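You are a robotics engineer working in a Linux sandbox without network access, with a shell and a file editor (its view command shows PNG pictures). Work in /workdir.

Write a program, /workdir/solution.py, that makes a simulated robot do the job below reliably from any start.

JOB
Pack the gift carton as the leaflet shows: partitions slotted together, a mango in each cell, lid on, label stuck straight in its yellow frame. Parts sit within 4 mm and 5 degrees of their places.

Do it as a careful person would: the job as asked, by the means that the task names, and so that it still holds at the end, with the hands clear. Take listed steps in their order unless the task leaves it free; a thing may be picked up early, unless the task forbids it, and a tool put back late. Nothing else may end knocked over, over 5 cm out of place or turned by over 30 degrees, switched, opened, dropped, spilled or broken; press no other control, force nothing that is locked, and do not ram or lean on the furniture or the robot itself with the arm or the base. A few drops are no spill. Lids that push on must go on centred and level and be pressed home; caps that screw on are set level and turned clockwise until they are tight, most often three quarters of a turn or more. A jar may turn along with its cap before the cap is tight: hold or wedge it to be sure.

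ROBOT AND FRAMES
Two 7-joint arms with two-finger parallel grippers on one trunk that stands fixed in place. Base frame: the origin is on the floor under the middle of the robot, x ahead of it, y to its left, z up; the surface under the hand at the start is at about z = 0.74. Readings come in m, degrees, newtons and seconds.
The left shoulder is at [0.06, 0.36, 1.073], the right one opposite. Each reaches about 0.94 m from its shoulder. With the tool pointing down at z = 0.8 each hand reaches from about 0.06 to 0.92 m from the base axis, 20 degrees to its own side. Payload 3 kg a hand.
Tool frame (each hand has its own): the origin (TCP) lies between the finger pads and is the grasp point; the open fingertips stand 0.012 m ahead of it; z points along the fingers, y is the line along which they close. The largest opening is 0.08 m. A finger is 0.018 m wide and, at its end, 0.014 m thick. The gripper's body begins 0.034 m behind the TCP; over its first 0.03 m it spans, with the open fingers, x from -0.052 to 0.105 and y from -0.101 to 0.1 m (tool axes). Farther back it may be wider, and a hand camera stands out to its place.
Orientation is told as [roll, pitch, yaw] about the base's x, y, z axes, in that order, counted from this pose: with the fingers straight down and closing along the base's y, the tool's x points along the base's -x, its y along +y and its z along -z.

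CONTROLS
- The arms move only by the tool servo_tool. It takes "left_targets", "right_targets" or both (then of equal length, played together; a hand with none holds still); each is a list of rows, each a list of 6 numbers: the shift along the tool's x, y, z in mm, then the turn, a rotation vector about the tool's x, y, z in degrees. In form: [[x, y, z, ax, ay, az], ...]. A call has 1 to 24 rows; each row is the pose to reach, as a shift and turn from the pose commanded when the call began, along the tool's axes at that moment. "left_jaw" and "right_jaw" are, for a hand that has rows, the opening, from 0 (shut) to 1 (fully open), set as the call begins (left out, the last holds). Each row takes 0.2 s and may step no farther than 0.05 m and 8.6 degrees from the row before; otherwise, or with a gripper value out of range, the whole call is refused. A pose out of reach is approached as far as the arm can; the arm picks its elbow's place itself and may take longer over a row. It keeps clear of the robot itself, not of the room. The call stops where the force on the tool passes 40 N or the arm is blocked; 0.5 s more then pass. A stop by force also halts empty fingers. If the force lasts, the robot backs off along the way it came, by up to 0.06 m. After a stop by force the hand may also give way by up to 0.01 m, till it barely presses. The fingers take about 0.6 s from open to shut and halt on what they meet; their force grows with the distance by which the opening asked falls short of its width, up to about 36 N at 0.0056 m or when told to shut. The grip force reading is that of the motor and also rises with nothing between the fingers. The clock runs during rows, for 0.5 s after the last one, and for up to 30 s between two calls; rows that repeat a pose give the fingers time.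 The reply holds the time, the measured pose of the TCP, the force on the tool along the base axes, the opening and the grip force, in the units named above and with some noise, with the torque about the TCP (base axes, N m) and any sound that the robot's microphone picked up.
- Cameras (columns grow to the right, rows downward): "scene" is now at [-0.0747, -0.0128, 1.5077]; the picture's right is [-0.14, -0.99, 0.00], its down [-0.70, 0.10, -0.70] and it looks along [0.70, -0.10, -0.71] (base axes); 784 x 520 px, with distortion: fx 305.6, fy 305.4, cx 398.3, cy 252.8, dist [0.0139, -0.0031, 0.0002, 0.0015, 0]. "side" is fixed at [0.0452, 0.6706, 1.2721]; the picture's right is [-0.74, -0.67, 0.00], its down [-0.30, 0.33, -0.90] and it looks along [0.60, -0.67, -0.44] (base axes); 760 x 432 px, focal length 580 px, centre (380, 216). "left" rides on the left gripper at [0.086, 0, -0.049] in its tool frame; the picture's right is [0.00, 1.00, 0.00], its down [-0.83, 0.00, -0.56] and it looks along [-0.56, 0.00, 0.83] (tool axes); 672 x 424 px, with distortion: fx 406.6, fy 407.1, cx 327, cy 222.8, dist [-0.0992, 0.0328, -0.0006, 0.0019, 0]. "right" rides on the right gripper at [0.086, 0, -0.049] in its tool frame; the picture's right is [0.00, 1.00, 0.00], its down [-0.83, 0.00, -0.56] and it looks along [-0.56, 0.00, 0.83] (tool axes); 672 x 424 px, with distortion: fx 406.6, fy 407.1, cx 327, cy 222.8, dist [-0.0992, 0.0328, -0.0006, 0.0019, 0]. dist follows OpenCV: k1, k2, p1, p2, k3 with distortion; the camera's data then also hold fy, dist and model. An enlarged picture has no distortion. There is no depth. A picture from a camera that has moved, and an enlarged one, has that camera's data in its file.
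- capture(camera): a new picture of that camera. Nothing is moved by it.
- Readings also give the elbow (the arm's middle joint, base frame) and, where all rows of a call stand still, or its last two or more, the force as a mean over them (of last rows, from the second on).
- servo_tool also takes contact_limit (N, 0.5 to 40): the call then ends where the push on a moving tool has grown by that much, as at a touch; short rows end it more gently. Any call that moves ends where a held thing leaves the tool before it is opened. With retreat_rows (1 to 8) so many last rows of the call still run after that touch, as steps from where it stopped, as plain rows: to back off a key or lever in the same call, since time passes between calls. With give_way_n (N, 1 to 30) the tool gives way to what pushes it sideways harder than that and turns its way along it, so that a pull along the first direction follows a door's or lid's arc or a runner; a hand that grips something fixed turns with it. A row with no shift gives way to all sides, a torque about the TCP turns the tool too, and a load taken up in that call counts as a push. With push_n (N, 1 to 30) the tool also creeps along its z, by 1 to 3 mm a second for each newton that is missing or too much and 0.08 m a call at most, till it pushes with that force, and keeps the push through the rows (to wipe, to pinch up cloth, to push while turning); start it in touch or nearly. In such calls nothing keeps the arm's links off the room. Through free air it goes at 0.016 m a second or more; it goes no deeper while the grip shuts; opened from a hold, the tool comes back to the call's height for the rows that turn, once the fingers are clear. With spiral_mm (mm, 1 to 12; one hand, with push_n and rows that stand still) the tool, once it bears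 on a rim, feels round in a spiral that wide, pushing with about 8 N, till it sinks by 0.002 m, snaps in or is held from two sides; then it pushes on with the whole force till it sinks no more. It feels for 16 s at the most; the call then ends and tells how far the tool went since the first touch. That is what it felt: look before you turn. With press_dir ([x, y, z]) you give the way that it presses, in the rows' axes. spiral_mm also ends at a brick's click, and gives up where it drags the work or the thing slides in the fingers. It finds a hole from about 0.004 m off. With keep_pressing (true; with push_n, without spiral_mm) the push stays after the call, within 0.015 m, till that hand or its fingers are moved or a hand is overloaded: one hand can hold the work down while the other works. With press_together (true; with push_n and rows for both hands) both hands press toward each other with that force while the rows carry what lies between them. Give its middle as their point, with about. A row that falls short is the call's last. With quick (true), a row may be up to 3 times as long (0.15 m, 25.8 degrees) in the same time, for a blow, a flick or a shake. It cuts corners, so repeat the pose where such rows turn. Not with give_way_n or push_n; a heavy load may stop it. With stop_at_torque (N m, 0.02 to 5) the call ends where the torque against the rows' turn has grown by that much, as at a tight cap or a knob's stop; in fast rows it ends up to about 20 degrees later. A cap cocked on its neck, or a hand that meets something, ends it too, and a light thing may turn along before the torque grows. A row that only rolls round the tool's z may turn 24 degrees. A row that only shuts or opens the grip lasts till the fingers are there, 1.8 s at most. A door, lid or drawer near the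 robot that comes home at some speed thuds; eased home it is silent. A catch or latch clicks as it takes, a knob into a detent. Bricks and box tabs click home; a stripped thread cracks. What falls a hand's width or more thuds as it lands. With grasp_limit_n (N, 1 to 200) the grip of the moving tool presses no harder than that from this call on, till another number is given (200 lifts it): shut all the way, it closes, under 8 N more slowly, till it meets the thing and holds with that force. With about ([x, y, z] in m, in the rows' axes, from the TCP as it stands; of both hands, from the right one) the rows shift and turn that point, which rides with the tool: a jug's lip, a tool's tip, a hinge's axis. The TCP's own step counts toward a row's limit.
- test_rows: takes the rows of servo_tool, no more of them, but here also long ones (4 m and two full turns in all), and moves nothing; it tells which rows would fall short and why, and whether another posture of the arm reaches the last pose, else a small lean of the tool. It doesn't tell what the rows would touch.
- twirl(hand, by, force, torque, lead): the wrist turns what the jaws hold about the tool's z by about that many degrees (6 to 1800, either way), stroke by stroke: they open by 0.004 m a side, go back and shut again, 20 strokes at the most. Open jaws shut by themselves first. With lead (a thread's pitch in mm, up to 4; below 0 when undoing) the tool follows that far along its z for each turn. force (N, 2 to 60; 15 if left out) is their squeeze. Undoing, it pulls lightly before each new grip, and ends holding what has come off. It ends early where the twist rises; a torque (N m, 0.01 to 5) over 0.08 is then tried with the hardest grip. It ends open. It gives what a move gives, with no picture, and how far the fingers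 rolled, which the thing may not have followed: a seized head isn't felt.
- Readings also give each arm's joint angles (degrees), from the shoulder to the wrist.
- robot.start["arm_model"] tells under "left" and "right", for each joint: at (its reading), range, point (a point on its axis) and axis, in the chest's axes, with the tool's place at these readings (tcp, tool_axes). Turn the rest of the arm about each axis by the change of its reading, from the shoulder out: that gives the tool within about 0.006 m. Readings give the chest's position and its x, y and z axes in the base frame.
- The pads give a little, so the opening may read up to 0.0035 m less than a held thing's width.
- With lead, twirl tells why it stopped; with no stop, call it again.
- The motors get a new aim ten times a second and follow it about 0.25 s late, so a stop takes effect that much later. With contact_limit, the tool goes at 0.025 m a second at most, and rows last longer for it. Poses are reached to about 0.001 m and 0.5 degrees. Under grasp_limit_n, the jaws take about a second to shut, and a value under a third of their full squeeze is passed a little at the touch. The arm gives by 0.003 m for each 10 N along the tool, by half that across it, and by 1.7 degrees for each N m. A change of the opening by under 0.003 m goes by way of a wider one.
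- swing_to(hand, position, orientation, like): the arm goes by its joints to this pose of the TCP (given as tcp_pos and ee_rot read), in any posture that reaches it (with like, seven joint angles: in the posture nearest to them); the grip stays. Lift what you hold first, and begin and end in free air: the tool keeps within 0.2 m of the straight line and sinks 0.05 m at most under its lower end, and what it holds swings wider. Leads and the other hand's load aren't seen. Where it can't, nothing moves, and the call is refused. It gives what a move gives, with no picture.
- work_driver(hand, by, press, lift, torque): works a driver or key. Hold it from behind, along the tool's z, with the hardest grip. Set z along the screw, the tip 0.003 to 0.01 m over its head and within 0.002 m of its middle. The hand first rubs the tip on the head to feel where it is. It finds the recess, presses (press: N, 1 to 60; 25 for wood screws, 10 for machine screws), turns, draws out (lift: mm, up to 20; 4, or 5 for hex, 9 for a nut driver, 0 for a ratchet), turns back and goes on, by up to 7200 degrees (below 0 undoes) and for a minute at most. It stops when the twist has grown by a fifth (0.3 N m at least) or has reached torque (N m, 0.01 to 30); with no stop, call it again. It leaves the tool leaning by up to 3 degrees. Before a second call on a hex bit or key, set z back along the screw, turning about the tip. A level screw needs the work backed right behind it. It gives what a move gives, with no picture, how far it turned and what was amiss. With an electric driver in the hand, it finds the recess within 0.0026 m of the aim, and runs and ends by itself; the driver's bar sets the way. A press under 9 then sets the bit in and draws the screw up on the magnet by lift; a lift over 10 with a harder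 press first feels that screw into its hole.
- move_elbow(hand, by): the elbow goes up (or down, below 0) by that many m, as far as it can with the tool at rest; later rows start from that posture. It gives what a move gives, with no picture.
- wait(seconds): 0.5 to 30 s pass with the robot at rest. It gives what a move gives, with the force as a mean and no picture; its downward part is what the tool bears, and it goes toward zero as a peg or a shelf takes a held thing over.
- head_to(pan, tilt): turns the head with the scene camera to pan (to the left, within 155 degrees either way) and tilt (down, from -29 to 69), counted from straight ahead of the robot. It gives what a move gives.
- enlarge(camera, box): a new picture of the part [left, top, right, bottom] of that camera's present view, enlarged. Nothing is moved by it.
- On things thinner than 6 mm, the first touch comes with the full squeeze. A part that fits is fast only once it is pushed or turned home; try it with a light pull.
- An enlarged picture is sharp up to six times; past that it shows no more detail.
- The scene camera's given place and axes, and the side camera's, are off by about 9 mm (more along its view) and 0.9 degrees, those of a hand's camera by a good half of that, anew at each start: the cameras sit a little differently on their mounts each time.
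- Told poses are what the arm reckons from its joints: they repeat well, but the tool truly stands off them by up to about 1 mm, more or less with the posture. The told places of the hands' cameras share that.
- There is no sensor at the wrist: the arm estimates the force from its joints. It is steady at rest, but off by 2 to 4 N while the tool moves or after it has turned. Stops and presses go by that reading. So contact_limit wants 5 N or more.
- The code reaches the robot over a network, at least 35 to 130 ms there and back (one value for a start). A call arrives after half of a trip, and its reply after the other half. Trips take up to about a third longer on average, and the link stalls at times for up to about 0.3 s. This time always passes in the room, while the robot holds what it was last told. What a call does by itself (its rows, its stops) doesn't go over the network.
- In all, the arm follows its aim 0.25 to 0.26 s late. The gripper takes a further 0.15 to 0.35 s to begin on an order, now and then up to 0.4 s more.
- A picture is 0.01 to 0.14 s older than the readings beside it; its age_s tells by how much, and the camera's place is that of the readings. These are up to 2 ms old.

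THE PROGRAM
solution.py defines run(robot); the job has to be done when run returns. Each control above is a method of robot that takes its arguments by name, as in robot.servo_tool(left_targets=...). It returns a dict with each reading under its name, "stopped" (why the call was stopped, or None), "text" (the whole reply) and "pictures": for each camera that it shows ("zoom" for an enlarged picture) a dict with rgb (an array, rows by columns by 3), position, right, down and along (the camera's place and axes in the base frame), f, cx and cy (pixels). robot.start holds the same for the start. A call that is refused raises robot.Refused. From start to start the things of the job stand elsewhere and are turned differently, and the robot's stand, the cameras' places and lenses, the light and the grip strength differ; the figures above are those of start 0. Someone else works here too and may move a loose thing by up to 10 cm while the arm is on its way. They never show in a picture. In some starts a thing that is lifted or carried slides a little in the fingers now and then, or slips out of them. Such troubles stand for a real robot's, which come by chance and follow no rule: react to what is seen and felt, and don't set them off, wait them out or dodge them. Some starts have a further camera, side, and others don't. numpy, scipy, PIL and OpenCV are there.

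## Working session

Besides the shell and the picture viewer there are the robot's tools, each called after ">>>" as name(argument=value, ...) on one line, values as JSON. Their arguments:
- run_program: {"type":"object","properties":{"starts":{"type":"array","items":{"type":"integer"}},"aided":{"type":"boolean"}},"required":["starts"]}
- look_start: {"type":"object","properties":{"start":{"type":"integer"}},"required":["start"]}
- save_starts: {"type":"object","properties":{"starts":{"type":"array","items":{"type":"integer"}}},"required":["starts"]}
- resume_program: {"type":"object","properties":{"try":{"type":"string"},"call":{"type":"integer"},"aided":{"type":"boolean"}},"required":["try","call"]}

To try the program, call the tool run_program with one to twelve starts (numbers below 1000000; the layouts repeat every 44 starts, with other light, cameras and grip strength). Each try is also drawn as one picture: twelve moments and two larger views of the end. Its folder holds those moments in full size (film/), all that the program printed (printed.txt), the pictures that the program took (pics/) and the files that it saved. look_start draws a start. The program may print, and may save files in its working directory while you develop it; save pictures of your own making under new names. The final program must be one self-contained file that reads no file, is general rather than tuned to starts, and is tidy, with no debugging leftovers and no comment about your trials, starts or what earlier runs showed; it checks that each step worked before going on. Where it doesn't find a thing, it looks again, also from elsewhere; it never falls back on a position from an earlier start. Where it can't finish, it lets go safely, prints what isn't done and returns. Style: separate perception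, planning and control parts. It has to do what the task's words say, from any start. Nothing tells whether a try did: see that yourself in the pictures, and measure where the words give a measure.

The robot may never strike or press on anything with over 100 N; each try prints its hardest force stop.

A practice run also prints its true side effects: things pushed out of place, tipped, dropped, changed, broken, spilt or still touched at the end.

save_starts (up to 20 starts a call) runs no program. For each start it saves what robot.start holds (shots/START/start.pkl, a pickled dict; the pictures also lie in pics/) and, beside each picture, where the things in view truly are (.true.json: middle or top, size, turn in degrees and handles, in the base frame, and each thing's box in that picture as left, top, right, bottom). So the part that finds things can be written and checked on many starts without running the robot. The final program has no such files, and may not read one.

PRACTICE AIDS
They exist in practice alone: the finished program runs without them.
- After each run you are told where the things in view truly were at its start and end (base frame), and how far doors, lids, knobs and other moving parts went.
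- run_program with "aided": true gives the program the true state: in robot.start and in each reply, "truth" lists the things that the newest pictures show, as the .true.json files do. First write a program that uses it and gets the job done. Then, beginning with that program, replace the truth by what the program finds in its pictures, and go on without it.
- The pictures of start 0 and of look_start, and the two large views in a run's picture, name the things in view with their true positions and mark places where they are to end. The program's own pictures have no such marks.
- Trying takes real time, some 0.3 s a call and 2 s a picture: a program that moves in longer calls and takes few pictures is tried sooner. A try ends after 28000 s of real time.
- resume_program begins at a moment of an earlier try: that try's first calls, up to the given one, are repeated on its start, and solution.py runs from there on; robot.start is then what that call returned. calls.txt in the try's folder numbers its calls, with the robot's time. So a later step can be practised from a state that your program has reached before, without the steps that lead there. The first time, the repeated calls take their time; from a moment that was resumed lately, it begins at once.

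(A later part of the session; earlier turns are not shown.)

```bash
cd /workdir; cat src/e_lid.py src/g_plan.py
```

```text
def find_lid(view, near, radius, z=BOARD_Z + LID_DEPTH):
    """Pose of the middle of the lid's top, by its yellow frame and band; None if not seen."""
    frame, score = find_rectangle(view, ndimage.maximum_filter(np.log(view.red + 20), 2), FRAME_SIZE,
                                  at_height(near, z), radius, np.arange(0, 180, 4), 0.002, 0.25, 1.0)
    lid, support = fit_pose([view], FRAME, frame.then(Pose.level(-FRAME_OFFSET * X)), (10, 10, 15, 4, 4, 5), (6, 3, 2))
    both = [lid, lid.nudged([0, 0, 0, 0, 0, 180], FRAME_OFFSET * X)]
    band = [[0.008 - LID_SIZE[0] / 2, y, 0] for y in np.linspace(-0.11, 0.11, 45) if abs(y) > 0.06]
    lights = [sample(view.red, view.project(lid.point([band]))) for lid in both]
    if score < 0.3 or support < 0.8 or any(np.isnan(light).all() for light in lights):
        return None
    lights = [np.nanmedian(light) for light in lights]
    return both[np.argmax(lights)] if max(lights) > 1.5 * min(lights) else None


def refine_lid(view, lid):
    lid, support = fit_pose([view], FRAME, lid, (10, 10, 10, 3, 3, 5), (12, 6, 3, 2))
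    return lid if support > 0.75 else None


def locate_held_lid(view, lid):
    """The lid in the fingers, where it can only have slid or tipped along the pads; None if unclear."""
    lid, support = fit_pose([view], FRAME, lid, (0.7, 5, 3, 3, 0.7, 0.5), (25, 12, 6, 3))
    return lid if support > 0.5 else None


def find_label(view, near, radius, z, outline):
    """Pose of the label lying flat at the height z; None if not seen."""
    label, score = find_rectangle(view, ndimage.grey_closing(np.log(view.red + 20), 9), np.subtract(LABEL_SIZE, 0.002),
                                  at_height(near, z), radius, np.arange(0, 180, 3), 0.001, 0.3)
    ends = [np.median(np.nan_to_num(view.overhead(view.rgb, label.then(Pose.level(X * side * 0.016)),
                                                  (0.003, 0.03), 0.001)), (0, 1)) + 1 for side in (1, -1)]
    redness = [1 - end[GREEN] / end[RED] for end in ends]
    if score < 0.3 or max(redness) < 0.35 or min(redness) > 0.2:
        return None
    label = label.nudged([0, 0, 0, 0, 0, 180 * np.argmax(redness)])
    label, support = fit_pose([view], outline, label, (5, 5, 0, 0, 0, 3), (10, 5, 2))
    return label if support > 0.6 else None


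class Pinch(NamedTuple):
    """How the label sits in the fingers."""
    end: int            # 1 if they hold the tab, -1 if the other end
    free: float         # its length beyond the fingertips
    aside: float        # of the fingers from its middle line
    skew: float         # of the tool about its closing line


def locate_held_label(view, tool, pinch):
    """The planned pinch put right, from a view of the label's white back or its front; None if it does not show."""
    tip = tool.then(Pose.level(UP * FINGERTIP))
    label = tip.then(Pose(np.zeros(3), turn(Y * pinch.skew) @ turn(-X * 90)))
    outline = LABEL.only((LABEL.points[:, 1] < 0.01) | (np.abs(LABEL.points[:, 0]) > 0.013))
    label, support = fit_pose([view], outline._replace(channel=BLUE if pinch.end > 0 else RED),
                              label.then(Pose.level(Y * (LABEL_SIZE[1] / 2 - pinch.free))),
                              (3, 6, 1, 4, 1, 4), (16, 8, 4, 2))
    aside, along, _ = label.local(tip.at)
    ahead = tip.axes.T @ -label.axes[:, 1]
    pinch = Pinch(pinch.end, along + LABEL_SIZE[1] / 2, -aside, math.degrees(math.atan2(ahead[0], ahead[2])))
    return pinch if support > 0.6 else None


def step_up(image, edge, view, length):
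    """Where along the pose's y the image brightens most over the whole length of its x, and by how much."""
    cell, reach = 0.00025, 0.012
    strip = ndimage.grey_opening(np.nan_to_num(view.overhead(image, edge, (length / 2, reach), cell)), (1, 13))
    rise = np.percentile(ndimage.gaussian_filter(strip, (2, 1.5), order=(0, 1)), 20, axis=0)
    return np.argmax(rise) * cell - reach, rise.max()


def locate_landed_label(view, lid):
    """The pose, relative to its place, of a label whose free end is down on the lid; None if unclear."""
    lid, support = fit_pose([view], FRAME.only(FRAME.points[:, 1] < 0), lid, ON_LEVEL, (24, 12, 6, 3))
    place = lid.then(Pose.level([FRAME_OFFSET, 0, 0.0005]))
    white = np.minimum(view.red, view.rgb[..., BLUE])
    ends = [place.then(Pose.level([-0.006, -LABEL_SIZE[1] / 2, 0], yaw)) for yaw in np.arange(-6, 6.1, 0.5)]
    (y, clear), end = max(((step_up(white, end, view, 0.026), end) for end in ends), key=lambda fit: fit[0][1])
    side = end.then(Pose.level([0.006 - LABEL_SIZE[0] / 2, y + 0.004, 0], -90))
    x, side_clear = step_up(white, side, view, 0.005)
    label = end.then(Pose.level([0.006 + x, y + LABEL_SIZE[1] / 2, 0]))
    return place.inverse().then(label) if support > 0.4 and min(clear, side_clear) > 2 else None


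# ======================================================================================
# Planning
# ======================================================================================

POINTING_DOWN = np.diag([-1.0, 1.0, -1.0])
OUTWARD = {"left": 1, "right": -1}
REACH = 0.70            # the most that stretch() may be
WRIST_RANGE = 150       # either way from easy_yaw()
EASY_POSTURE = [0, -22, 0, 145, 0, 57, 0]      # joint angles
TRAVEL_Z = 0.945        # at this height a hand passes over the work, even with a drooping partition
MANGO_CARRY_Z = 0.875
LID_CARRY_Z = 0.915

# (yaw, offset along y, distance) of the looks at the carton that tell how a camera sits on its hand
CALIBRATION_LOOKS = ((50, 0, 0.35), (0, 0.1, 0.38), (0, -0.1, 0.38), (-45, 0, 0.36), (-90, 0, 0.33))

PARTITION_GRIP = (0.066, 0.008)     # from the gripped end and under the top edge
PARTITION_WIDTHS = (0.001, 0.005)   # what the opening may read with one between the fingers
PINCH_INSETS = (0.066, 0.055, 0.08, 0.04, 0.095, 0.11, 0.026, 0.014)    # from a fallen one's end, the best first
SPAN_INSETS = (0.045, 0.035, 0.06, 0.025, 0.075, 0.014)
HANDOVER_POINT = np.array([0.52, 0.0, 1.02])
MANGO_GRIP_RISE = 0.008
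MANGO_OPENING = 0.068
LABEL_OPENING = 0.04
LABEL_LEAN = -50        # of the fingers that pick the label; they then slope down toward the stand


def tool_at(point, yaw=0.0, lean=(0, 0, 0)):
    return Pose(np.array(point, float), turn(lean) @ turn(UP * yaw) @ POINTING_DOWN)


def lifted(pose, z):
    return pose._replace(at=at_height(pose.at, z))


def bearing(side, point):
    x, y, _ = point - SHOULDERS[side]
    return math.degrees(math.atan2(y, x))


def easy_yaw(side, point):
    """The tool's yaw in the middle of the wrist's range."""
    return bearing(side, point) - 45 * OUTWARD[side]


def yaw_and_lean(side, tool):
    """Undoes tool_at; the yaw is counted the way the wrist has to turn."""
    hinge = np.cross(tool.axes[:, 2], UP)
    lean = hinge / max(np.linalg.norm(hinge), 1e-9) * math.degrees(math.acos(np.clip(-tool.axes[2, 2], -1, 1)))
    yaw = Pose(tool.at, turn(-lean) @ tool.axes @ POINTING_DOWN).yaw
    middle = easy_yaw(side, tool.at)
    return middle + wrap(yaw - middle), lean


def stretch(side, tool):
    """Distance from the shoulder to the wrist."""
    along = tool.axes[:, 2]
    flange = tool.at - 0.207 * along - SHOULDERS[side]
    return np.linalg.norm(flange - 0.088 * unit(flange - (flange @ along) * along))


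def leaned(side, tool, pivot=None):
    """The tool leaning about pivot (else its TCP) just enough to be in reach."""
    pivot = np.zeros(3) if pivot is None else tool.local(pivot)
    hinge = unit(np.cross(tool.at - SHOULDERS[side], UP)) @ tool.axes
    options = [tool.nudged([0, 0, 0, *(hinge * angle)], pivot) for angle in range(31)]
    return next((option for option in options if stretch(side, option) <= REACH), options[-1])


def viewpoint(side, target, yaw, distance):
    """Tool pose from which the hand's camera sees the target, clear of the fingers."""
    tool = tool_at(target, yaw)
    return leaned(side, tool.shifted(-tool.axes @ (distance * np.array([-0.5, 0, 0.866]) + CAMERA_IN_TOOL)), target)


def parking(side):
    return tool_at([0.45, 0.5 * OUTWARD[side], 1.05])


def nearer_side(point):
    return min(SHOULDERS, key=lambda side: apart(point, SHOULDERS[side]))


def straight_path(side, start, goal, step):
    (yaw, lean), (last_yaw, last_lean) = yaw_and_lean(side, start), yaw_and_lean(side, goal)
    count = max(1, math.ceil(np.linalg.norm(goal.at - start.at) / step),
                math.ceil((abs(last_yaw - yaw) + np.linalg.norm(last_lean - lean)) / 7.8))
    return [tool_at(start.at + (goal.at - start.at) * share, yaw + (last_yaw - yaw) * share,
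                    lean + (last_lean - lean) * share) for share in np.arange(1, count + 1) / count]


def search_spots(near):
    """Points to look at: near, then the rest of the table from there outward."""
    grid = [np.array([x, y, near[2]]) for x in (0.44, 0.63, 0.82) for y in np.linspace(-0.6, 0.6, 7)]
    return [near] + sorted(grid, key=lambda spot: apart(spot, near))


def partition_seat(carton, offset, side):
    """Top of the two-slot partition (offset None) or of a cross one, x toward the hand's camera."""
    height = FLOOR_Z + PARTITION_HEIGHT - RIM_Z
    if offset is None:
        return carton.then(Pose.level([0, 0, height], 180))
    return carton.then(Pose.level([offset, 0, height], 90 * OUTWARD[side]))


def partition_length(offset):
    return TWO_SLOT if offset is None else ONE_SLOT


def partition_grip(partition, length, inset=PARTITION_GRIP[0]):
    return partition.then(tool_at([length / 2 - inset, 0, -PARTITION_GRIP[1]], 180))


def sides_for_seat(carton, offset):
    """The left hand, which is nearer to the rack, and the right, or the right alone."""
    grip = partition_grip(partition_seat(carton, offset, "left"), partition_length(offset))
    return ["left", "right"] if stretch("left", grip) < REACH - 0.01 else ["right"]


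def squaring_lane(rack):
    """Where a partition can stand on the bare board, between the rack and the carton."""
    return rack.then(Pose.level([0.03, 0.016, 0]))


def between_fingers(tool, partition):
    """The standing partition's pose in the tool's frame, once the pads have centred it."""
    x, _, z = tool.local(partition.at)
    return Pose(np.array([x, 0, z]), np.diag([1.0, -1.0, -1.0]))


def partition_entry(seat, length):
    """Poses of the partition: the near end dips in first and finds its wall, then the far end follows."""
    corner = np.array([length / 2, 0, -PARTITION_HEIGHT])
    steps = [(-4, 66, 2.5), (-4, 58, 2.5), (-4, 53, 2.5), (-1, 53, 2.5), (1.5, 53, 2.5), (1.3, 53, 1.2), (1, 53, 0),
             (0.5, 49, 0), (0.5, -4, 0)]
    return [seat.nudged([along, 0, up, 0, tilt, 0], corner) for along, up, tilt in steps]


def standing_walls(carton, seats, standing):
    """Top edges of the carton, of the partitions at these seats, and of the (pose, length) ones in the rack."""
    corners = carton.point(np.array([[1, 1, 0], [1, -1, 0], [-1, -1, 0], [-1, 1, 0]]) * [*CARTON_SIZE, 0] / 2.02)
    seated = [(partition_seat(carton, offset, "left"), partition_length(offset)) for offset in seats]
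    return np.array([*zip(corners, np.roll(corners, 1, 0)), *(long_edges(*card)[0] for card in seated + standing)])


def obstacle_tops(bench, walls, mangoes, rack):
    """Points on top of what a low hand may meet: walls, mangoes, the rack's pegs and the leaflet."""
    dome = unit(np.array(list(itertools.product(np.linspace(-1, 1, 7), np.linspace(-1, 1, 5), (0.2, 1)))))
    pegs = [rack.point([[x, y, PEG_HEIGHT - PARTITION_HEIGHT] for y in (0.008, -0.078)])
            for x in (PEG_OFFSET, -PEG_OFFSET)]
    leaflet = bench.point([[0.25, y, 0.1] for y in (-0.25, 0.25)])
    return np.vstack([*(np.linspace(*line, 60) for line in (*walls, *pegs, leaflet)),
                      *(mango.point(dome * [*MANGO_SIZE, MANGO_SIZE[1]] / 2) for mango in mangoes)])


def clearance(tool, opening, width, obstacles):
    """How near an upright gripper comes to the obstacles while it shuts from the opening to the width."""
    x, y, z = tool.local(obstacles).T
    y = np.abs(y)
    thickness = 0.014 + 0.27 * (FINGERTIP - z)
    fingers = [np.abs(x) - 0.01, width / 2 - y, y - opening / 2 - thickness, z - FINGERTIP]
    body = [np.abs(x) - 0.034, y - 0.102, z + 0.034]
    camera = [np.abs(x - 0.07) - 0.036, y - 0.03, z + 0.034]
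    return min(np.max(part, 0).min() for part in (fingers, body, camera))


def within_range(side, tool):
    return (stretch(side, tool) < REACH + 0.005
            and abs(yaw_and_lean(side, tool)[0] - easy_yaw(side, tool.at)) < WRIST_RANGE)


class Grab(NamedTuple):
    """A way to grip a fallen partition."""
    side: str
    tool: Pose
    opening: float
    width: float        # to which the fingers will shut
    partition: Pose     # x toward the end that is gripped
    inset: float        # from that end


def is_steep(partition):
    return abs(partition.axes[2, 1]) < math.sin(math.radians(50))


def grab_at(side, partition, length, inset, play):
    """A steep partition is pinched by its top; a flat one is spanned from edge to edge."""
    along, normal, up = partition.axes.T
    if is_steep(partition):
        across = unit(np.cross(UP, along))
        upright = Pose(partition.at, np.transpose([along, across, np.cross(along, across)]))
        slant = (PARTITION_GRIP[1] + FINGERTIP) * (up @ across) / (up @ upright.axes[:, 2])
        tool = partition_grip(upright.shifted(-across * slant / 2), length, inset)
        return Grab(side, tool, abs(slant) + PARTITION_THICKNESS + 2 * play, 0.0, partition, inset)
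    edges = partition.point([[length / 2 - inset, 0, z] for z in (0, -PARTITION_HEIGHT)])
    tool = tool_at(at_height(edges.mean(0), edges[:, 2].min() + FINGERTIP - 0.005), partition.yaw + 180)
    width = np.ptp(tool.local(edges)[:, 1])
    return Grab(side, tool, width + 2 * play, width, partition, inset)


def best_grab(sides, partition, length, obstacles):
    """The grab with the most room round it, or None."""
    def room(grab):
        return min(clearance(grab.tool, grab.opening, grab.width, obstacles), 0.006) + (grab.opening - grab.width) / 2

    if is_steep(partition) and partition.axes[2, 2] < 0:
        return None
    insets = PINCH_INSETS if is_steep(partition) else SPAN_INSETS
    grabs = [grab_at(side, partition.nudged([0, 0, 0, 0, 0, flip]), length, inset, play)
             for side in sides for inset in insets for flip in (0, 180) for play in (0.008, 0.005)]
    grabs = [grab for grab in grabs if within_range(grab.side, grab.tool)
             and clearance(grab.tool, grab.opening, grab.width, obstacles) > 0.002]
    return max(grabs, key=lambda grab: (grab.side == sides[0], round(room(grab), 3)), default=None)


def best_shove(partition, length, obstacles, homeward):
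    """(left tool pose, shift) that slides a hemmed-in partition lengthwise, toward the robot or away; or None.

    Shut fingers push a partition that rises high by its end, and drag a low one by pressing on it.
    """
    if (partition.axes[0, 0] > 0) == homeward:
        partition = partition.nudged([0, 0, 0, 0, 0, 180])
    way, across, _ = turn(UP * partition.yaw).T
    shift = way * (0.08 if homeward else 0.05)
    low, high = sorted(long_edges(partition, length), key=lambda edge: edge[0, 2])
    tools = []
    for share, (yaw, back, overlap) in itertools.product((0.55, 0.7, 0.4), ((90, 26, 7), (-90, 26, 7), (180, 17, 11))):
        line = low + share * (high - low)
        if high[0, 2] > BOARD_Z + 0.028:
            tips = [line[0] + (across * aside - way * back - UP * 3) / 1000 for aside in (0, overlap, -overlap)]
        else:
            tips = [line.mean(0) - way * aside for aside in (0, 0.02, -0.02)]
        tools += [leaned("left", tool_at(tip + UP * FINGERTIP, partition.yaw + yaw)) for tip in tips]

    def room(tool):
        return min(0.003, *(clearance(tool.shifted(shift * share), 0, 0, obstacles) for share in (0, 0.5, 1)))

    tool = max((tool for tool in tools if within_range("left", tool)), key=room, default=None)
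    return (tool, shift) if tool and room(tool) > 0 else None


def handover(grab, held, length):
    """Tool poses of the hand that spans a partition and of the one that is to pinch it, and the pinch's inset.

    The two lean equally toward each other, each with its camera at an end of the partition.
    """
    giver = held.inverse()
    back = unit(giver.axes[:, 2] * [0, -1, -1])
    up, left = unit(back + UP), unit(back - UP) * OUTWARD[grab.side]
    partition = Pose(HANDOVER_POINT, np.array([np.cross(left, up), left, up]))
    inset = min(PARTITION_GRIP[0], length - grab.inset - 0.125)
    return partition.then(giver), partition_grip(partition.nudged([0, 0, 0, 0, 0, 180]), length, inset), inset


def cell_pose(carton, cell):
    """Where a mango's middle belongs."""
    return carton.then(Pose.level([*cell, FLOOR_Z + MANGO_RISE - RIM_Z]))


def wall_tops(carton):
    """Points along the top edges of the seated partitions."""
    return np.vstack([partition_seat(carton, offset, "left").point(np.linspace(-0.11 * X, 0.11 * X, 110))
                      for offset in SEATS])


def beside_carton(carton, point, margin):
    return bool(np.all(np.abs(carton.local(point)[:2]) < np.divide(CARTON_SIZE, 2) + margin))


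def mango_grip(side, mango, carton):
    """Where there is room, the hand faces so that the stem will point the leaflet's way."""
    point = mango.at + UP * MANGO_GRIP_RISE
    if beside_carton(carton, point, 0.105):
        point[2] = max(point[2], RIM_Z - 0.032)     # the gripper's body stays over the rim
    wanted = mango.yaw + (0 if side == "left" else 180)

    def has_room(yaw):
        camera = tool_at(point, yaw).point(CAMERA_IN_TOOL)
        return (abs(wrap(yaw - easy_yaw(side, point))) < WRIST_RANGE and carton.local(camera)[0] < 0.22
                and (point[2] > RIM_Z or not beside_carton(carton, camera, 0.03)))

    yaw = next(filter(has_room, (wanted, wanted + 180)), facing_yaw(side, mango))
    return leaned(side, tool_at(point, yaw))


def against_carton(grip, carton):
    """Whether the fingers would meet the carton's wall from outside at this grip on a mango."""
    rim = np.vstack([np.linspace(*line, 120) for line in standing_walls(carton, [], [])])
    return not beside_carton(carton, grip.at, 0) and clearance(grip, MANGO_OPENING, 0.05, rim) < 0


def mango_roll(side, middle, yaw, way):
    """(tool pose, shift) for shut fingers on top of a mango; it rolls about half as far as they go."""
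    return leaned(side, tool_at(middle + UP * (MANGO_RISE + FINGERTIP) - 0.4 * way, yaw)), 2.2 * way


def way_off_carton(mango, carton):
    """A short roll that takes a mango away from the carton."""
    at, half = carton.local(mango.at), np.array([*CARTON_SIZE, 0]) / 2
    outward = carton.axes @ (at - np.clip(at, -half, half))
    return mango.axes[:, 1] * math.copysign(0.018, outward @ mango.axes[:, 1])


def facing_yaw(side, thing):
    """The tool's yaw along the thing's x, either way round, that has the camera on the robot's side."""
    middle = bearing(side, thing.at) - 30 * OUTWARD[side]
    return middle + wrap(thing.yaw - middle, 180)


def mango_release(side, carton, cell, stem_ahead=True):
    """The fingers do not fit into a cell beside a mango, so they open just over its walls."""
    walls = RIM_Z if cell[0] else FLOOR_Z + PARTITION_HEIGHT
    place = cell_pose(carton, cell).point(Y * (-MANGO_CENTROID if stem_ahead else MANGO_CENTROID))
    return tool_at(at_height(place, walls + FINGERTIP + 0.0015), carton.yaw - 90 * OUTWARD[side])


def side_for_cell(carton, cell):
    """The left hand, which is nearer to the mangoes, unless it has to stretch too far."""
    return min(SHOULDERS, key=lambda side: max(REACH, stretch(side, mango_release(side, carton, cell))))


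def leaned_over_walls(side, tool):
    tool = leaned(side, tool)
    return tool.shifted(UP * FULL_OPENING / 2 * abs(tool.axes[2, 1]))


def handover_spots(carton):
    """Patches of table in front of the board that both hands reach."""
    return [Pose.level(at_height(carton.point([-0.24, y, 0]), TABLE_Z), carton.yaw) for y in (0, 0.08, -0.08)]


def lid_seat(carton):
    return carton.shifted(UP * (CLOSED_Z - RIM_Z))


def lid_rest(carton):
    """A free place for the lid, square to the carton."""
    return level_at(carton.then(Pose.level([-0.07, -0.3, 0])), BOARD_Z + LID_DEPTH)


def wrist_strain(side, grip, lid, goal):
    """How far the wrist gets from the middle of its range in bringing the lid to the goal."""
    return max(abs(yaw_and_lean(side, tool)[0] - easy_yaw(side, tool.at))
               for tool in (grip, goal.then(lid.inverse().then(grip))))


def lid_grip(side, lid, goal):
    """Across the handle, facing so that the wrist has the range to turn the lid straight."""
    return min((lid.then(tool_at(UP * HANDLE_RISE, yaw)) for yaw in (90, -90)),
               key=lambda grip: wrist_strain(side, grip, lid, goal))


def lid_needs_two_turns(side, lid, goal):
    return wrist_strain(side, lid_grip(side, lid, goal), lid, goal) > WRIST_RANGE + 5


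def lid_entry(seat):
    """Poses of the lid: one corner dips first and hooks over the carton's, then the lid is laid level."""
    corner = np.array([LID_SIZE[0] / 2, -LID_SIZE[1] / 2, -LID_DEPTH])
    steps = [(4, 34, 4), (4, 26, 4), (4, 19, 4), (1, 19, 4), (-1.2, 19, 4), (-1.2, 19, 2), (-1.2, 19, 0), (-0.6, 15, 0)]
    return [seat.nudged([out, -out, up, tilt * 0.7, tilt * 0.7, 0], corner) for out, up, tilt in steps]


def holding_label(frame, pinch, y, z, lean):
    """Tool pose that has the pinched label's fold at (y, z) mm from its far end's place.

    The frame is that of the label's place; the poses for the other end are mirror images.
    """
    frame = frame.mirrored(pinch.end).then(Pose.level([pinch.aside, -LABEL_SIZE[1] / 2, 0]))
    tips = frame.then(tool_at(np.array([0, y, z]) / 1000, 0, X * lean)).then(Pose.level(UP * (LABEL_FOLD - pinch.free)))
    return tips.nudged([0, 0, 0, 0, -pinch.skew, 0]).then(Pose.level(-UP * FINGERTIP)).mirrored(pinch.end)


def label_grip(label, pinch, back=0.0):
    """The end lies between the open fingers, which bend it up at its fold as they shut."""
    return holding_label(label, pinch._replace(free=pinch.free + back), 1000 * LABEL_FOLD, 0, LABEL_LEAN)


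def plan_pinch(side, label, slid):
    """At the end that hangs over more, once the label has slid that far along its stand; skewed to be in reach."""
    overhang, end = max((LABEL_OVERHANGS[0] + slid, 1), (LABEL_OVERHANGS[1] - slid, -1))
    short_of_stand = (LABEL_SIZE[1] - LABEL_FOLD - overhang) * math.sin(math.radians(-LABEL_LEAN)) + 0.004
    pinches = [Pinch(end, LABEL_FOLD + max(0.003, short_of_stand) + 0.00015 * skew, 0.0, skew) for skew in range(21)]
    return next((pinch for pinch in pinches if stretch(side, label_grip(label, pinch, 0.03)) < REACH), pinches[-1])


def label_showing(lid):
    """Tool pose that turns a face of the held label up, over a dark part of the lid."""
    return tool_at(lid.point([FRAME_OFFSET, 0, 0.19]), 0, X * 55)


def label_roll_on(place, pinch):
    """Tool poses: the free edge is set down on its line, and the label is rolled on from there."""
    steps = [(18.5, 44, -25), (28, 37.7, -25), (38, 27.4, -25), (41, 20.5, -22), (43.8, 14.2, -18), (45.5, 8, -12),
             (46, 5, -6), (46.2, 4, 0)]
    return [holding_label(place, pinch, *step) for step in steps]


def label_release(place, pinch):
    """(opening, tool pose) pairs: one finger draws away from under the end, then the other comes down on it."""
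    held = label_roll_on(place, pinch)[-1]
    drop = pinch.free - LABEL_FOLD + 0.0025 - 0.00016 * abs(pinch.skew)
    return [(opening, held.shifted(place.axes[:, 1] * pinch.end * opening / 2 - UP * drop * share))
            for opening, share in ((0.011, 0), (0.017, 0), (0.023, 0.2), (0.028, 0.65), (0.034, 1))]


def label_presses(label):
    return [label.then(tool_at([x, y, FINGERTIP])) for y, xs in ((0, (-1, 1)), (-0.021, (1, -1)), (0.021, (-1, 1)))
            for x in np.multiply(xs, 0.011)]
```

```bash
cd /workdir; sed -n 1,430p src/h_control.py
```

```text
# ======================================================================================
# Control
# ======================================================================================

class Trouble(Exception):
    """Something did not go as planned; the step may be tried again."""


def require(condition, trouble):
    if not condition:
        raise Trouble(trouble)
    return condition


class Hand:
    """One arm with its gripper and camera."""

    def __init__(self, robot, side):
        self.robot, self.side = robot, side
        self.mount = np.zeros(6)
        self.taken_at = None        # tool pose at which the thing in the fingers was gripped
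        self.least_width = 0.0
        self.read(robot.start)

    def read(self, reply):
        angles = Rotation.from_euler("xyz", reply[self.side + "_ee_rot"], degrees=True)
        self.tool = Pose(np.array(reply[self.side + "_tcp_pos"], float), angles.as_matrix() @ POINTING_DOWN)
        self.width = reply[self.side + "_gripper_width"]

    def servo(self, poses, opening=None, **limits):
        """One call of the servo; returns why it was stopped, if it was."""
        changes = [self.tool.inverse().then(pose) for pose in poses]
        limits[self.side + "_targets"] = [
            [*(change.at * 1000).tolist(), *Rotation.from_matrix(change.axes).as_rotvec(degrees=True).tolist()]
            for change in changes]
        if opening is not None:
            limits[self.side + "_jaw"] = min(1.0, opening / FULL_OPENING)
        reply = self.robot.servo_tool(**limits)
        self.read(reply)
        if self.taken_at is not None and (self.width < self.least_width or "left the tool" in str(reply["stopped"])):
            self.release(0.012)
            raise Trouble("it slipped out of the fingers")
        return reply["stopped"]

    def follow(self, poses, opening=None, **limits):
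        """Runs through the poses; returns why it was stopped, if it was."""
        poses = [*poses, poses[-1]]
        while poses:
            count = len(poses) if len(poses) <= 22 else 20
            stopped = self.servo(poses[:count], opening, **limits)
            if stopped:
                return stopped
            poses = poses[count:]
        return None

    def trace(self, poses, opening=None):
        stopped = self.follow(poses, opening)
        require(not stopped, f"the {self.side} arm was stopped: {stopped}")

    def go(self, goal, step=0.04, opening=None):
        self.trace(straight_path(self.side, self.tool, goal, step), opening)

    def settle(self, goal):
        """Goes to the goal and takes out what is left of the error."""
        self.go(goal, 0.02)
        self.go(goal)
        require(np.linalg.norm(self.tool.at - goal.at) < 0.003, f"the {self.side} arm fell short")

    def rise(self, z=TRAVEL_Z, step=0.04):
        if self.tool.at[2] < z - 0.005:
            self.go(lifted(self.tool, z), step)

    def travel(self, goal, opening=None, height=TRAVEL_Z):
        """Goes to the goal, over the top of the work."""
        if apart(self.tool.at, goal.at) > 0.02:
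            self.rise(height)
        if goal.at[2] < height:
            self.go(lifted(goal, height), opening=opening)
        self.go(goal, opening=opening)

    def feel(self, goal, force):
        """Goes slowly toward the goal until it touches something; returns the distance left."""
        self.follow(straight_path(self.side, self.tool, goal, 0.005), contact_limit=force)
        return np.linalg.norm(self.tool.at - goal.at)

    def take(self, grip, force, widths):
        """Comes down on the grip from just above and shuts the fingers on a thing of such a width."""
        self.go(grip.shifted(UP * 0.045))
        require(self.feel(grip, 8) < 0.003, "the fingers met something on their way down")
        self.go(grip)
        self.shut(force, widths)

    def shut(self, force, widths):
        self.servo([self.tool], 0.0, grasp_limit_n=force)
        require(widths[0] < self.width < widths[1], "the fingers did not close on it")
        self.taken_at, self.least_width = self.tool, widths[0]

    def release(self, by):
        self.taken_at = None
        self.servo([self.tool], self.width + by)

    def lower(self, place, force=6):
        """Lowers what it holds until it rests, about at this tool pose."""
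        self.travel(place.shifted(UP * 0.05))
        self.feel(place.shifted(-UP * 0.012), force)

    def set_down(self, place):
        self.lower(place)
        self.release(0.016)
        self.rise()

    def view(self):
        return View(self.robot.capture(camera=self.side)["pictures"][self.side], self.mount)

    def look(self, target, yaw=0.0, distance=0.33):
        self.travel(viewpoint(self.side, target, yaw, distance))
        return self.view()

    def park(self):
        if np.linalg.norm(self.tool.at - parking(self.side).at) > 0.02:
            self.travel(parking(self.side))
            # Move by move, the elbow wanders and the shoulder winds up; this undoes both.
            self.read(self.robot.swing_to(hand=self.side, position=parking(self.side).at.tolist(),
                                          orientation=[0, 0, 0], like=EASY_POSTURE))


class Packer:
    """The job, step by step. A step that is tried again first looks how far it got."""

    def __init__(self, robot):
        self.robot = robot
        self.hands = {side: Hand(robot, side) for side in SHOULDERS}
        self.carton = None
        self.bench = None           # where the carton stood at first; the other things are looked for round there
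        self.lid = None
        self.rack = None            # where the first partition stood, x toward the robot
        self.stand = None           # where the label lay at first
        self.mangoes = []           # seen, but not packed yet
        self.setbacks = 0           # in the present step

    def run(self):
        steps = [
            ("finding the carton", self.get_bearings, 3),
            ("the two-slot partition", lambda: self.fit_partition(None), 9),
            ("the far cross partition", lambda: self.fit_partition(SLOT_OFFSET), 9),
            ("the near cross partition", lambda: self.fit_partition(-SLOT_OFFSET), 9),
            ("a mango in each cell", self.pack_mangoes, 12),
            ("centring the mangoes", self.centre_mangoes, 3),
            ("the lid", self.close_lid, 6),
            ("the label", self.stick_label, 4),
        ]
        while steps and self.persist(*steps[0]):
            steps.pop(0)
        self.clear_hands()
        print("Not done: " + ", ".join(name for name, _, _ in steps) if steps else "The carton is packed.")

    def attempt(self, name, action):
        try:
            action()
            return True
        except (Trouble, self.robot.Refused) as trouble:
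            print(f"{name}: {trouble}")
            return False

    def persist(self, name, step, tries):
        for self.setbacks in range(tries):
            if self.attempt(name, step):
                return True
            self.mangoes = []
            for hand in self.hands.values():
                self.let_go(hand)
            self.clear_hands()
        return False

    def let_go(self, hand):
        """Puts what the hand holds back where it came from and lifts the hand clear."""
        if hand.taken_at is not None:
            self.attempt("putting it back", lambda: hand.set_down(hand.taken_at))
        if hand.tool.at[2] < TRAVEL_Z - 0.02 or hand.taken_at is not None:
            self.attempt("letting go", lambda: hand.release(0.012))
            self.attempt("lifting the hand", hand.rise)

    def clear_hands(self):
        for hand in self.hands.values():
            self.attempt("clearing the hands", hand.park)

    @property
    def sidestep(self):
        """After a setback, close looks are taken from a little aside, out of a glare or a shadow."""
        return (0.0, 0.04, -0.04)[self.setbacks % 3]

    def use(self, side):
        """The hand of that side, once the other is out of its way."""
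        for hand in self.hands.values():
            if hand.side != side:
                hand.park()
        return self.hands[side]

    def search(self, name, find, near, distance=0.38):
        """What find(view, spot) first finds, looking at near and then all over the table."""
        for spot in search_spots(near):
            found = find(self.use(nearer_side(spot + Y * 0.05)).look(spot, 0, distance), spot)
            if found:
                return found
        raise Trouble(f"{name} is nowhere to be seen")

    # ---- the carton ----

    def get_bearings(self):
        """Finds the carton and, on its rim, how each camera sits on its hand."""
        self.carton = self.search("the carton", lambda view, spot: find_carton(view, spot, 0.2, calibrated=False),
                                  np.array([0.63, 0.0, RIM_Z]), 0.42)
        for side in ("right", "left"):
            hand, views = self.use(side), []
            hand.mount = np.zeros(6)
            for yaw, aside, distance in CALIBRATION_LOOKS:
                view = hand.look(self.carton.at + Y * aside, yaw * OUTWARD[side], distance)
                views.append((view, find_carton(view, self.carton.at, 0.05, calibrated=False)))
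            views = [(view, carton) for view, carton in views if carton]
            require(len(views) >= 4, "the carton's rim does not show well")
            hand.mount, self.carton = require(calibrate_mount(views), "the views of the carton disagree")
        self.bench = self.carton

    def look_at_carton(self, hand, yaw=None):
        """Brings the carton's pose up to date and returns the view that showed it."""
        yaw = -90 * OUTWARD[hand.side] if yaw is None else yaw
        for distance, aside in ((0.33, 0), (0.42, 0), (0.42, -40 * np.sign(yaw or 1))):
            view = hand.look(self.carton.at, self.carton.yaw + yaw + aside, distance)
            carton = recheck_carton(view, self.carton)
            if carton:
                moved, self.carton = apart(carton.at, self.carton.at), carton
                if moved < 0.02:
                    return view
        if hand.taken_at is None:
            self.carton = self.search("the carton", find_carton, self.carton.at, 0.45)
        raise Trouble("the carton does not show where it was")

    def carry_over_carton(self, hand, goal, height=TRAVEL_Z):
        """Brings the load near the tool pose goal() and sees that the carton has not moved; returns the view."""
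        hand.travel(lifted(goal().nudged([20, 0, 0, 0, 0, 0]), max(height, 0.89)), height=height)
        view = hand.view()
        if not carton_stays(view, self.carton):
            self.look_at_carton(hand, yaw_and_lean(hand.side, hand.tool)[0] - self.carton.yaw)
            hand.travel(lifted(goal(), height), height=height)
            view = hand.view()
        return view

    # ---- the partitions ----

    def fit_partition(self, offset):
        """Slots in the two-slot partition (offset None) or the cross one at that offset."""
        length = partition_length(offset)
        hand, held = self.use(sides_for_seat(self.carton, offset)[0]), None
        if self.setbacks:
            if self.partition_is_in(hand, offset, length):
                return
            hand, held = self.take_fallen_partition(offset, length) or (self.use(hand.side), None)
        held = held or self.take_partition(hand, length)
        for attempt in range(5):
            if self.slot_in(hand, held, offset, length, wary=attempt < 3):
                hand.release(0.012)
                require(self.partition_is_in(hand, offset, length), "it does not stand in its place")
                return
            hand.rise(step=0.015)
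            held = self.square_partition(hand, length)
        raise Trouble("it does not go down")

    def look_at_rack(self, hand, aside=np.zeros(3)):
        """The view, and (pose, length) of each partition that stands in the rack, from the carton outward."""
        spot = self.bench.point([0, 0.2, -0.02]) + aside
        view = hand.look(spot)
        found = [(pose, length) for pose, length in find_partitions(view, spot, 0.09, self.bench.yaw)
                 if not beside_carton(self.carton, view.on_level(pose.at, BOARD_Z), 0.01)]
        return view, sorted(found, key=lambda partition: apart(partition[0].at, self.carton.at))

    def take_partition(self, hand, length):
        """Grips a partition of that length in the rack; returns its pose in the hand."""
        for aside in (np.zeros(3), 0.06 * Y, -0.06 * X):
            for rough in [pose for pose, its_length in self.look_at_rack(hand, aside)[1] if its_length == length]:
                hand.travel(partition_grip(rough, length).nudged([15, 0, -60, 0, 0, 0]), opening=0.018)
                partition = refine_partition(hand.view(), rough, length)
                if partition:
                    self.rack = self.rack or partition
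                    hand.take(partition_grip(partition, length), 200, PARTITION_WIDTHS)
                    return between_fingers(hand.tool, partition)
        raise Trouble("no such partition stands in the rack")

    def survey(self, offset, length, spot):
        """A fallen partition near the spot, if one is missing from the rack, and the obstacles round it."""
        hand, done = self.use("left"), SEATS.index(offset)
        rack_view, standing = self.look_at_rack(hand)
        # Every other time, those that seem to stand are doubted too: one may sit on top of a peg.
        sure = [card for card in standing if self.setbacks % 2 or card[1] != length]
        if sum(card[1] == length for card in sure) >= sum(partition_length(seat) == length for seat in SEATS[done:]):
            return None, None
        views = [hand.look(spot + Y * aside, yaw + 10 * (self.setbacks % 3 - 1), 0.36)
                 for yaw, aside in ((40, 0.03), (0, -0.07), (-90, 0), (-160, 0))]
        self.carton = recheck_carton(views[1], self.carton) or self.carton
        fallen = find_fallen_partition(views, length, standing_walls(self.carton, SEATS[:done], sure))
        if fallen and fallen.tilt < 12:
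            standing = [card for card in standing if abs(fallen.local(card[0].at)[1]) > 0.012]
        mangoes = [mango for view in (rack_view, *views[2:]) for mango in find_mangoes(view, spot, 0.33)]
        walls = standing_walls(self.carton, SEATS[:done], standing)
        return fallen, obstacle_tops(self.bench, walls, mangoes, self.rack)

    def take_fallen_partition(self, offset, length):
        """Returns the hand that has it and its pose there, or None if no fallen partition shows."""
        spots = [(0, 0.07), (0, 0.07), (0, 0.18), (-0.1, 0.1), (0, -0.06)]
        spot = self.bench.point([*spots[(self.setbacks - 1) % len(spots)], -0.03])
        homeward, last = True, None
        for _ in range(5):
            partition, obstacles = self.survey(offset, length, spot)
            if not partition:
                return None
            sides = sides_for_seat(self.carton, offset) if is_steep(partition) else list(SHOULDERS)
            grab = best_grab(sides, partition, length, obstacles)
            if grab:
                hand, inset = self.pinch_fallen(grab) if is_steep(partition) else self.hand_over(grab, length)
                return hand, self.square_partition(hand, length, inset)
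            require(not beside_carton(self.carton, partition.at, -0.01), "it lies too deep in the carton")
            if last and apart(partition.at, last.at) < 0.008:
                homeward = not homeward
            tool, shift = require(best_shove(partition, length, obstacles, homeward), "the fingers have no room")
            self.shove(self.use("left"), tool, shift, 0.004)
            spot, last = at_height(partition.at + shift / 2, spot[2]), partition
        raise Trouble("it stays hemmed in")

    def shove(self, hand, tool, shift, step):
        """Slides what the shut fingers meet, or bear on, at this tool pose."""
        hand.travel(tool.shifted(UP * 0.05), opening=0.0)
        bears = hand.feel(tool.shifted(-UP * 0.006), 5) > 0.0015
        limit = {"push_n": 6} if bears else {"contact_limit": 10}
        hand.follow(straight_path(hand.side, hand.tool, hand.tool.shifted(shift), step), **limit)
        hand.rise()

    def pinch_fallen(self, grab):
        """Lifts a steep partition by its top; returns the hand and its inset."""
        hand = self.use(grab.side)
        hand.travel(grab.tool.shifted(UP * 0.06), opening=grab.opening)
        hand.take(grab.tool, 200, (PARTITION_WIDTHS[0], grab.opening - 0.006))
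        hand.rise(step=0.01)
        hand.shut(200, PARTITION_WIDTHS)
        hand.taken_at = grab.tool
        return hand, grab.inset

    def hand_over(self, grab, length):
        """Lifts a flat partition by its edges for the other hand to pinch; returns that hand and its inset."""
        giver = self.use(grab.side)
        taker = next(hand for hand in self.hands.values() if hand is not giver)
        giver.travel(grab.tool.shifted(UP * 0.05), opening=grab.opening)
        require(giver.feel(grab.tool, 6) < 0.008, "the fingers met something on their way down")
        giver.shut(20, (grab.width - 0.012, grab.width + 0.008))
        offer, pinch, inset = handover(grab, giver.tool.inverse().then(grab.partition), length)
        giver.rise(step=0.015)
        giver.rise(offer.at[2])
        giver.go(offer, 0.03)
        taker.go(pinch.nudged([0, 0, -60, 0, 0, 0]), opening=0.036)
        require(taker.feel(pinch, 8) < 0.004, "the other hand met something")
        taker.shut(200, (PARTITION_WIDTHS[0], 0.02))
        taker.taken_at = partition_grip(squaring_lane(self.rack), length, inset)
        giver.release(0.02)
        giver.go(giver.tool.nudged([0, 0, -70, 0, 0, 0]), 0.02)
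        self.use(taker.side).go(tool_at(pinch.at, yaw_and_lean(taker.side, pinch)[0]))
        return taker, inset

    def slot_in(self, hand, held, offset, length, wary):
        """Whether the held partition went down to its seat; a wary hand stops if it has slid in the fingers."""
        def entry():
            return [pose.then(held.inverse())
                    for pose in partition_entry(partition_seat(self.carton, offset, hand.side), length)]

        def has_slid(view):
            return wary and not corner_shows(view, hand.tool.then(held), length)

        hand.rise(step=0.02)
        if has_slid(hand.view()) or has_slid(self.carry_over_carton(hand, lambda: entry()[0])):
            return False
        first, *dip, home = entry()
        hand.settle(first)
        return not hand.follow(dip, contact_limit=20) and hand.feel(home, 6) < 0.011

    def square_partition(self, hand, length, inset=PARTITION_GRIP[0]):
        """Lets the held partition settle on the board between loose fingers and grips it anew."""
        lane = squaring_lane(self.rack)
        hand.lower(partition_grip(lane, length, inset), 18)
        hand.release(0.004)
        hand.go(lifted(hand.tool, partition_grip(lane, length).at[2]), 0.005)
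        hand.go(hand.tool.nudged([1000 * (inset - PARTITION_GRIP[0]), 0, 0, 0, 0, 0]), 0.005)
        for _ in range(3):
            standing = hand.tool.then(partition_grip(Pose.level(np.zeros(3)), length).inverse())
            partition = search_corner(hand.view(), standing, length)
            if not partition or apart(partition.at, standing.at) < 0.004:
                break
            along = hand.tool.local(partition_grip(partition, length).at)[0]
            hand.go(hand.tool.nudged([1000 * along, 0, 0, 0, 0, 0]), 0.005)
        hand.shut(200, PARTITION_WIDTHS)
        return between_fingers(hand.tool, partition or standing)

    def partition_is_in(self, hand, offset, length):
        view = self.look_at_carton(hand, -45 * OUTWARD[hand.side])
        return stands_at(view, partition_seat(self.carton, offset, hand.side), length)

    # ---- the mangoes ----

    def pack_mangoes(self):
        hand = self.use("left")
        for _ in range(3 * len(CELLS)):
            view = self.look_at_carton(hand)
            empty = [cell for cell in CELLS if not holds_mango(view, cell_pose(self.carton, cell))]
            astride = covers_walls(view, wall_tops(self.carton))
            if astride is not None:
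                self.mangoes = find_mangoes(view, astride, 0.05, RIM_Z + 0.015) + self.mangoes
            if not empty:
                return
            hand = self.pack_mango(empty)
        raise Trouble("cells stay empty")

    def loose_mangoes(self, view, spot, radius=0.22):
        return [mango for mango in find_mangoes(view, spot, radius) if not beside_carton(self.carton, mango.at, 0.01)]

    def pack_mango(self, empty):
        """Brings one more mango into a cell; returns the hand that did it."""
        def release():
            return leaned_over_walls(side, mango_release(side, self.carton, cell, stem > 0))

        self.mangoes = self.mangoes or self.search("a mango", self.loose_mangoes, self.bench.point([0, 0.33, -0.04]))
        cell = min(empty, key=lambda cell: side_for_cell(self.carton, cell) == "left")
        side = side_for_cell(self.carton, cell)
```

```bash
cd /workdir; sed -n '431,$p' src/h_control.py
```

```text
        self.mangoes.sort(key=lambda mango: (mango.at[2] < RIM_Z, apart(mango.at, SHOULDERS[side])))
        mango = self.mangoes.pop(self.setbacks // 2 % len(self.mangoes))
        if stretch(side, tool_at(mango.at + UP * MANGO_GRIP_RISE)) > REACH + 0.005:
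            mango = self.bring_nearer(mango)
        hand = self.use(side)
        mango = self.take_mango(hand, mango)
        stem = hand.taken_at.axes[:, 0] @ mango.axes[:, 0] * -OUTWARD[side]
        self.carry_over_carton(hand, release, MANGO_CARRY_Z)
        hand.go(release().shifted(UP * 0.04))
        require(hand.feel(release(), 8) < 0.003, "the mango met something over its cell")
        hand.go(release())
        hand.release(0.008)
        return hand

    def centre_mangoes(self):
        """Rolls back the mangoes that have rolled aside in their cells."""
        for _ in range(3):
            view = self.look_at_carton(self.use("left"))
            offsets = {cell: rolled_aside(view, cell_pose(self.carton, cell)) for cell in CELLS}
            astray = [cell for cell in CELLS if abs(offsets[cell]) > 0.0035]
            if not astray:
                return
            for cell in astray:
                hand, way = self.use(side_for_cell(self.carton, cell)), -offsets[cell] * self.carton.axes[:, 0]
                middle, yaw = cell_pose(self.carton, cell).at - way, self.carton.yaw - 90 * OUTWARD[hand.side]
                self.shove(hand, *mango_roll(hand.side, middle, yaw, way), 0.002)

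    def bring_nearer(self, mango):
        """Lays a mango where either hand can take it upright; returns the pose of the one that then lies there."""
        hand = self.use(nearer_side(mango.at))
        spots = handover_spots(self.carton)
        view = hand.look(spots[0].at + Y * 0.04, -90 * OUTWARD[hand.side])
        spot = next((spot for spot in spots if is_bare(view, spot, (0.045, 0.06))), None)
        if not spot:
            return require(self.loose_mangoes(view, spots[0].at, 0.14), "there is no room to lay it down")[0]
        self.take_mango(hand, mango)
        middle = spot.at + UP * MANGO_RISE
        hand.set_down(tool_at(middle + UP * MANGO_GRIP_RISE, spot.yaw - 90 * OUTWARD[hand.side]))
        return Pose.level(middle, spot.yaw - 90)

    def take_mango(self, hand, rough):
        """Grips a mango gently and lifts it; returns the pose it had."""
        for _ in range(4):
            mango = self.measure_mango(hand, rough)
            grip = mango_grip(hand.side, mango, self.carton)
            if not against_carton(grip, self.carton):
                hand.take(grip, 10, (0.04, 0.064))
                hand.rise(MANGO_CARRY_Z, 0.02)
                return mango
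            way = way_off_carton(mango, self.carton)
            self.shove(hand, *mango_roll(hand.side, mango.at, yaw_and_lean(hand.side, grip)[0], way), 0.002)
            rough = mango.shifted(way)
        raise Trouble("the mango stays against the carton")

    def measure_mango(self, hand, rough):
        """Its pose, from two close views; the hand ends over it, ready to grip."""
        def outline_from(rough, yaw, back):
            tool = tool_at(rough.at, yaw).then(Pose.level(back + Y * self.sidestep))
            hand.travel(leaned(hand.side, tool, rough.at), opening=MANGO_OPENING)
            view = hand.view()
            near = min(find_mangoes(view, rough.at, 0.05, rough.at[2]), default=None,
                       key=lambda mango: apart(mango.at, rough.at))
            return view, require(near and outline_mango(view, near), "the mango is not where it was")

        first_view, first = outline_from(rough, facing_yaw(hand.side, rough), (0.02, 0.07, -0.19))
        yaw, _ = yaw_and_lean(hand.side, mango_grip(hand.side, first, self.carton))
        second_view, second = outline_from(first, yaw, (0.008, 0, -0.17))
        return require(place_mango([first_view, second_view], [first, second]), "the mango has moved")

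    # ---- the lid ----

    def close_lid(self):
        def lid_at_any_height(view, spot):
            lids = (find_lid(view, spot, 0.22, z) for z in (BOARD_Z + LID_DEPTH, CLOSED_Z, RIM_Z + LID_DEPTH))
            return next(filter(None, lids), None)

        lid = self.search("the lid", lid_at_any_height, self.bench.point([-0.05, -0.33, -0.03]))
        hand = self.use("right" if lid.at[1] < self.carton.at[1] + 0.2 else "left")
        on_carton = beside_carton(self.carton, lid.at, 0.05)
        if on_carton and self.lid_is_home(hand):
            return
        if on_carton or lid_needs_two_turns(hand.side, lid, lid_seat(self.carton)):
            rest = lid_rest(self.carton)
            hand.set_down(rest.then(self.take_lid(hand, lid, rest).inverse()))
            lid = rest
        self.look_at_carton(hand)
        seat = lid_seat(self.carton)
        held = self.take_lid(hand, lid, seat)
        before = locate_held_lid(hand.view(), hand.tool.then(held))
        before = before and hand.tool.inverse().then(before)
        hand.rise(LID_CARRY_Z, 0.02)
        hand.travel(lid_entry(seat)[0].then(held.inverse()).shifted(UP * 0.02), height=LID_CARRY_Z)
        now = before and locate_held_lid(hand.view(), hand.tool.then(before))
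        if now:
            slide = hand.tool.then(before).inverse().then(now)
            if np.linalg.norm(slide.at) > 0.004 or slide.tilt > 2:
                held = held.then(slide)
        entry = [pose.then(held.inverse()) for pose in lid_entry(seat)]
        hand.settle(entry[0])
        require(not hand.follow(entry[1:], contact_limit=15), "it caught on the rim")
        require(hand.feel(seat.nudged([-0.6, 0.6, -6, 0, 0, 0]).then(held.inverse()), 10) < 0.011, "it did not go down")
        hand.release(0.025)
        require(self.lid_is_home(hand), "it is not home")

    def take_lid(self, hand, lid, goal):
        """Grips the handle so that the lid can be brought to the goal; returns its pose in the hand."""
        for _ in range(3):
            over = lid_grip(hand.side, lid, goal).nudged([10 + 500 * self.sidestep, 0, -100, 0, 0, 0])
            hand.travel(over, opening=0.04)
            view, last = hand.view(), lid
            lid = refine_lid(view, last) or find_lid(view, last.at, 0.15, last.at[2])
            require(lid, "the lid is not where it was")
            if apart(lid.at, last.at) < 0.01:
                break
        grip = lid_grip(hand.side, lid, goal)
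        hand.take(grip, 200, (0.008, 0.02))
        held = grip.inverse().then(lid)
        return held.shifted(grip.local(hand.tool.at) * [-1, 0, -1])

    def lid_is_home(self, hand):
        seat = lid_seat(self.carton)
        view = hand.look(seat.point([FRAME_OFFSET, self.sidestep, 0]), seat.yaw, 0.2)
        lid = self.lid = refine_lid(view, seat) or find_lid(view, seat.at, 0.15, CLOSED_Z)
        return lid and abs(lid.at[2] - CLOSED_Z) < 0.004 and lid.tilt < 1.5 and abs(wrap(lid.yaw - seat.yaw)) < 45

    # ---- the label ----

    def stick_label(self):
        hand = self.use("right")
        place, label = self.look_at_frame(hand)
        if not label:
            self.lay_label(hand, self.take_label(hand))
            place, label = self.look_at_frame(hand)
            require(label, "it does not lie on the lid")
        presses = label_presses(label)
        hand.travel(presses[0].shifted(UP * 0.02), opening=0.0)
        for press in presses:
            hand.go(press.shifted(UP * 0.008))
            hand.feel(press.shifted(-UP * 0.004), 6)
            hand.go(press.shifted(UP * 0.008))
        place, label = self.look_at_frame(hand)
        off = place.inverse().then(require(label, "it does not lie on the lid"))
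        print(f"The label is {1000 * apart(off.at, np.zeros(3)):.1f} mm and {abs(off.yaw):.1f} degrees off its place.")
        require(apart(off.at, np.zeros(3)) < 0.004 and abs(off.yaw) < 5, "it is not straight in its frame")

    def look_at_frame(self, hand):
        """The label's place on the lid, and the label if it lies there."""
        view = hand.look(self.lid.point([FRAME_OFFSET, self.sidestep, 0]), self.lid.yaw, 0.2)
        self.follow_lid(view)
        place = self.lid.then(Pose.level(FRAME_OFFSET * X))
        return place, find_label(view, place.at, 0.04, CLOSED_Z + 0.0005, LABEL)

    def follow_lid(self, view):
        """Brings the closed lid's pose up to date."""
        lid, support = fit_pose([view], FRAME, level_at(self.lid, CLOSED_Z), ON_LEVEL, (16, 8, 4, 2))
        if support < 0.5:
            lid = require(find_lid(view, self.lid.at, 0.15, CLOSED_Z), "the frame does not show")
        self.lid = level_at(lid, CLOSED_Z)

    def look_at_stand(self, hand, near):
        """The label, if it lies on its stand there."""
        view = hand.look(near.point(Y * self.sidestep / 2), near.yaw, 0.2)
        return find_label(view, near.at, 0.06, LABEL_Z, LABEL_CLEAR_OF_STAND)

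    def take_label(self, hand):
        """Lifts an end of the label, pinches it and peels the label off; returns the pinch."""
        near = self.stand or self.search(
            "the label", lambda view, spot: find_label(view, spot, 0.15, LABEL_Z, LABEL_CLEAR_OF_STAND),
            self.bench.point([0.12, -0.3, 0]), 0.3)
        label = require(self.look_at_stand(self.use(hand.side), near), "the label is not on its stand")
        self.stand = self.stand or label
        pinch = plan_pinch(hand.side, label, self.stand.local(label.at)[1])
        hand.go(label_grip(label, pinch, 0.03).shifted(UP * 0.04), opening=LABEL_OPENING)
        hand.go(label_grip(label, pinch, 0.03))
        hand.settle(label_grip(label, pinch))
        hand.shut(200, (-math.inf, 0.004))      # it is too thin to show in the opening
        hand.go(hand.tool.shifted(label.axes @ [0, -0.02 * pinch.end, 0.05]), 0.005)
        hand.rise()
        seen = self.show_label(hand, pinch)
        if not seen and self.look_at_stand(hand, self.stand):
            hand.release(0.012)
            raise Trouble("it stayed on its stand")
        return seen or pinch

    def show_label(self, hand, pinch):
        """Shows the held label to the other hand's camera; returns the pinch as seen, or None."""
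        other = self.hands["left"]
        hand.go(label_showing(self.lid))
        view = other.look(hand.tool.point(UP * 0.035), -90, 0.3)
        other.park()
        return locate_held_label(view, hand.tool, pinch)

    def lay_label(self, hand, pinch):
        """Rolls the label on, steers it into line while it is still pinched, and lets go."""
        place, _ = self.look_at_frame(hand)
        path = label_roll_on(place, pinch)
        hand.go(path[0].shifted(UP * 0.08))
        hand.settle(path[0].shifted(UP * 0.008))
        hand.trace([path[0].shifted(UP * 0.003), path[0], *path])
        for tolerance in np.linspace(0.001, 0.0025, 8):
            miss = locate_landed_label(hand.view(), self.lid.mirrored(pinch.end))
            if not miss or max(np.linalg.norm(miss.at), abs(miss.yaw) * 0.0006) < tolerance:
                break
            place = place.nudged(-0.8 * np.r_[1000 * miss.at, 0, 0, miss.yaw] * [1, pinch.end, 0, 0, 0, pinch.end])
            hand.trace(label_roll_on(place, pinch)[-1:])
        hand.release(0.004)     # with the arm at rest: the jaws' timing is too unsure for it to move yet
        for opening, pose in label_release(place, pinch):
            hand.trace([pose] * 2, opening)
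        hand.go(hand.tool.shifted(UP * 0.03), 0.005)


def run(robot):
    Packer(robot).run()
```

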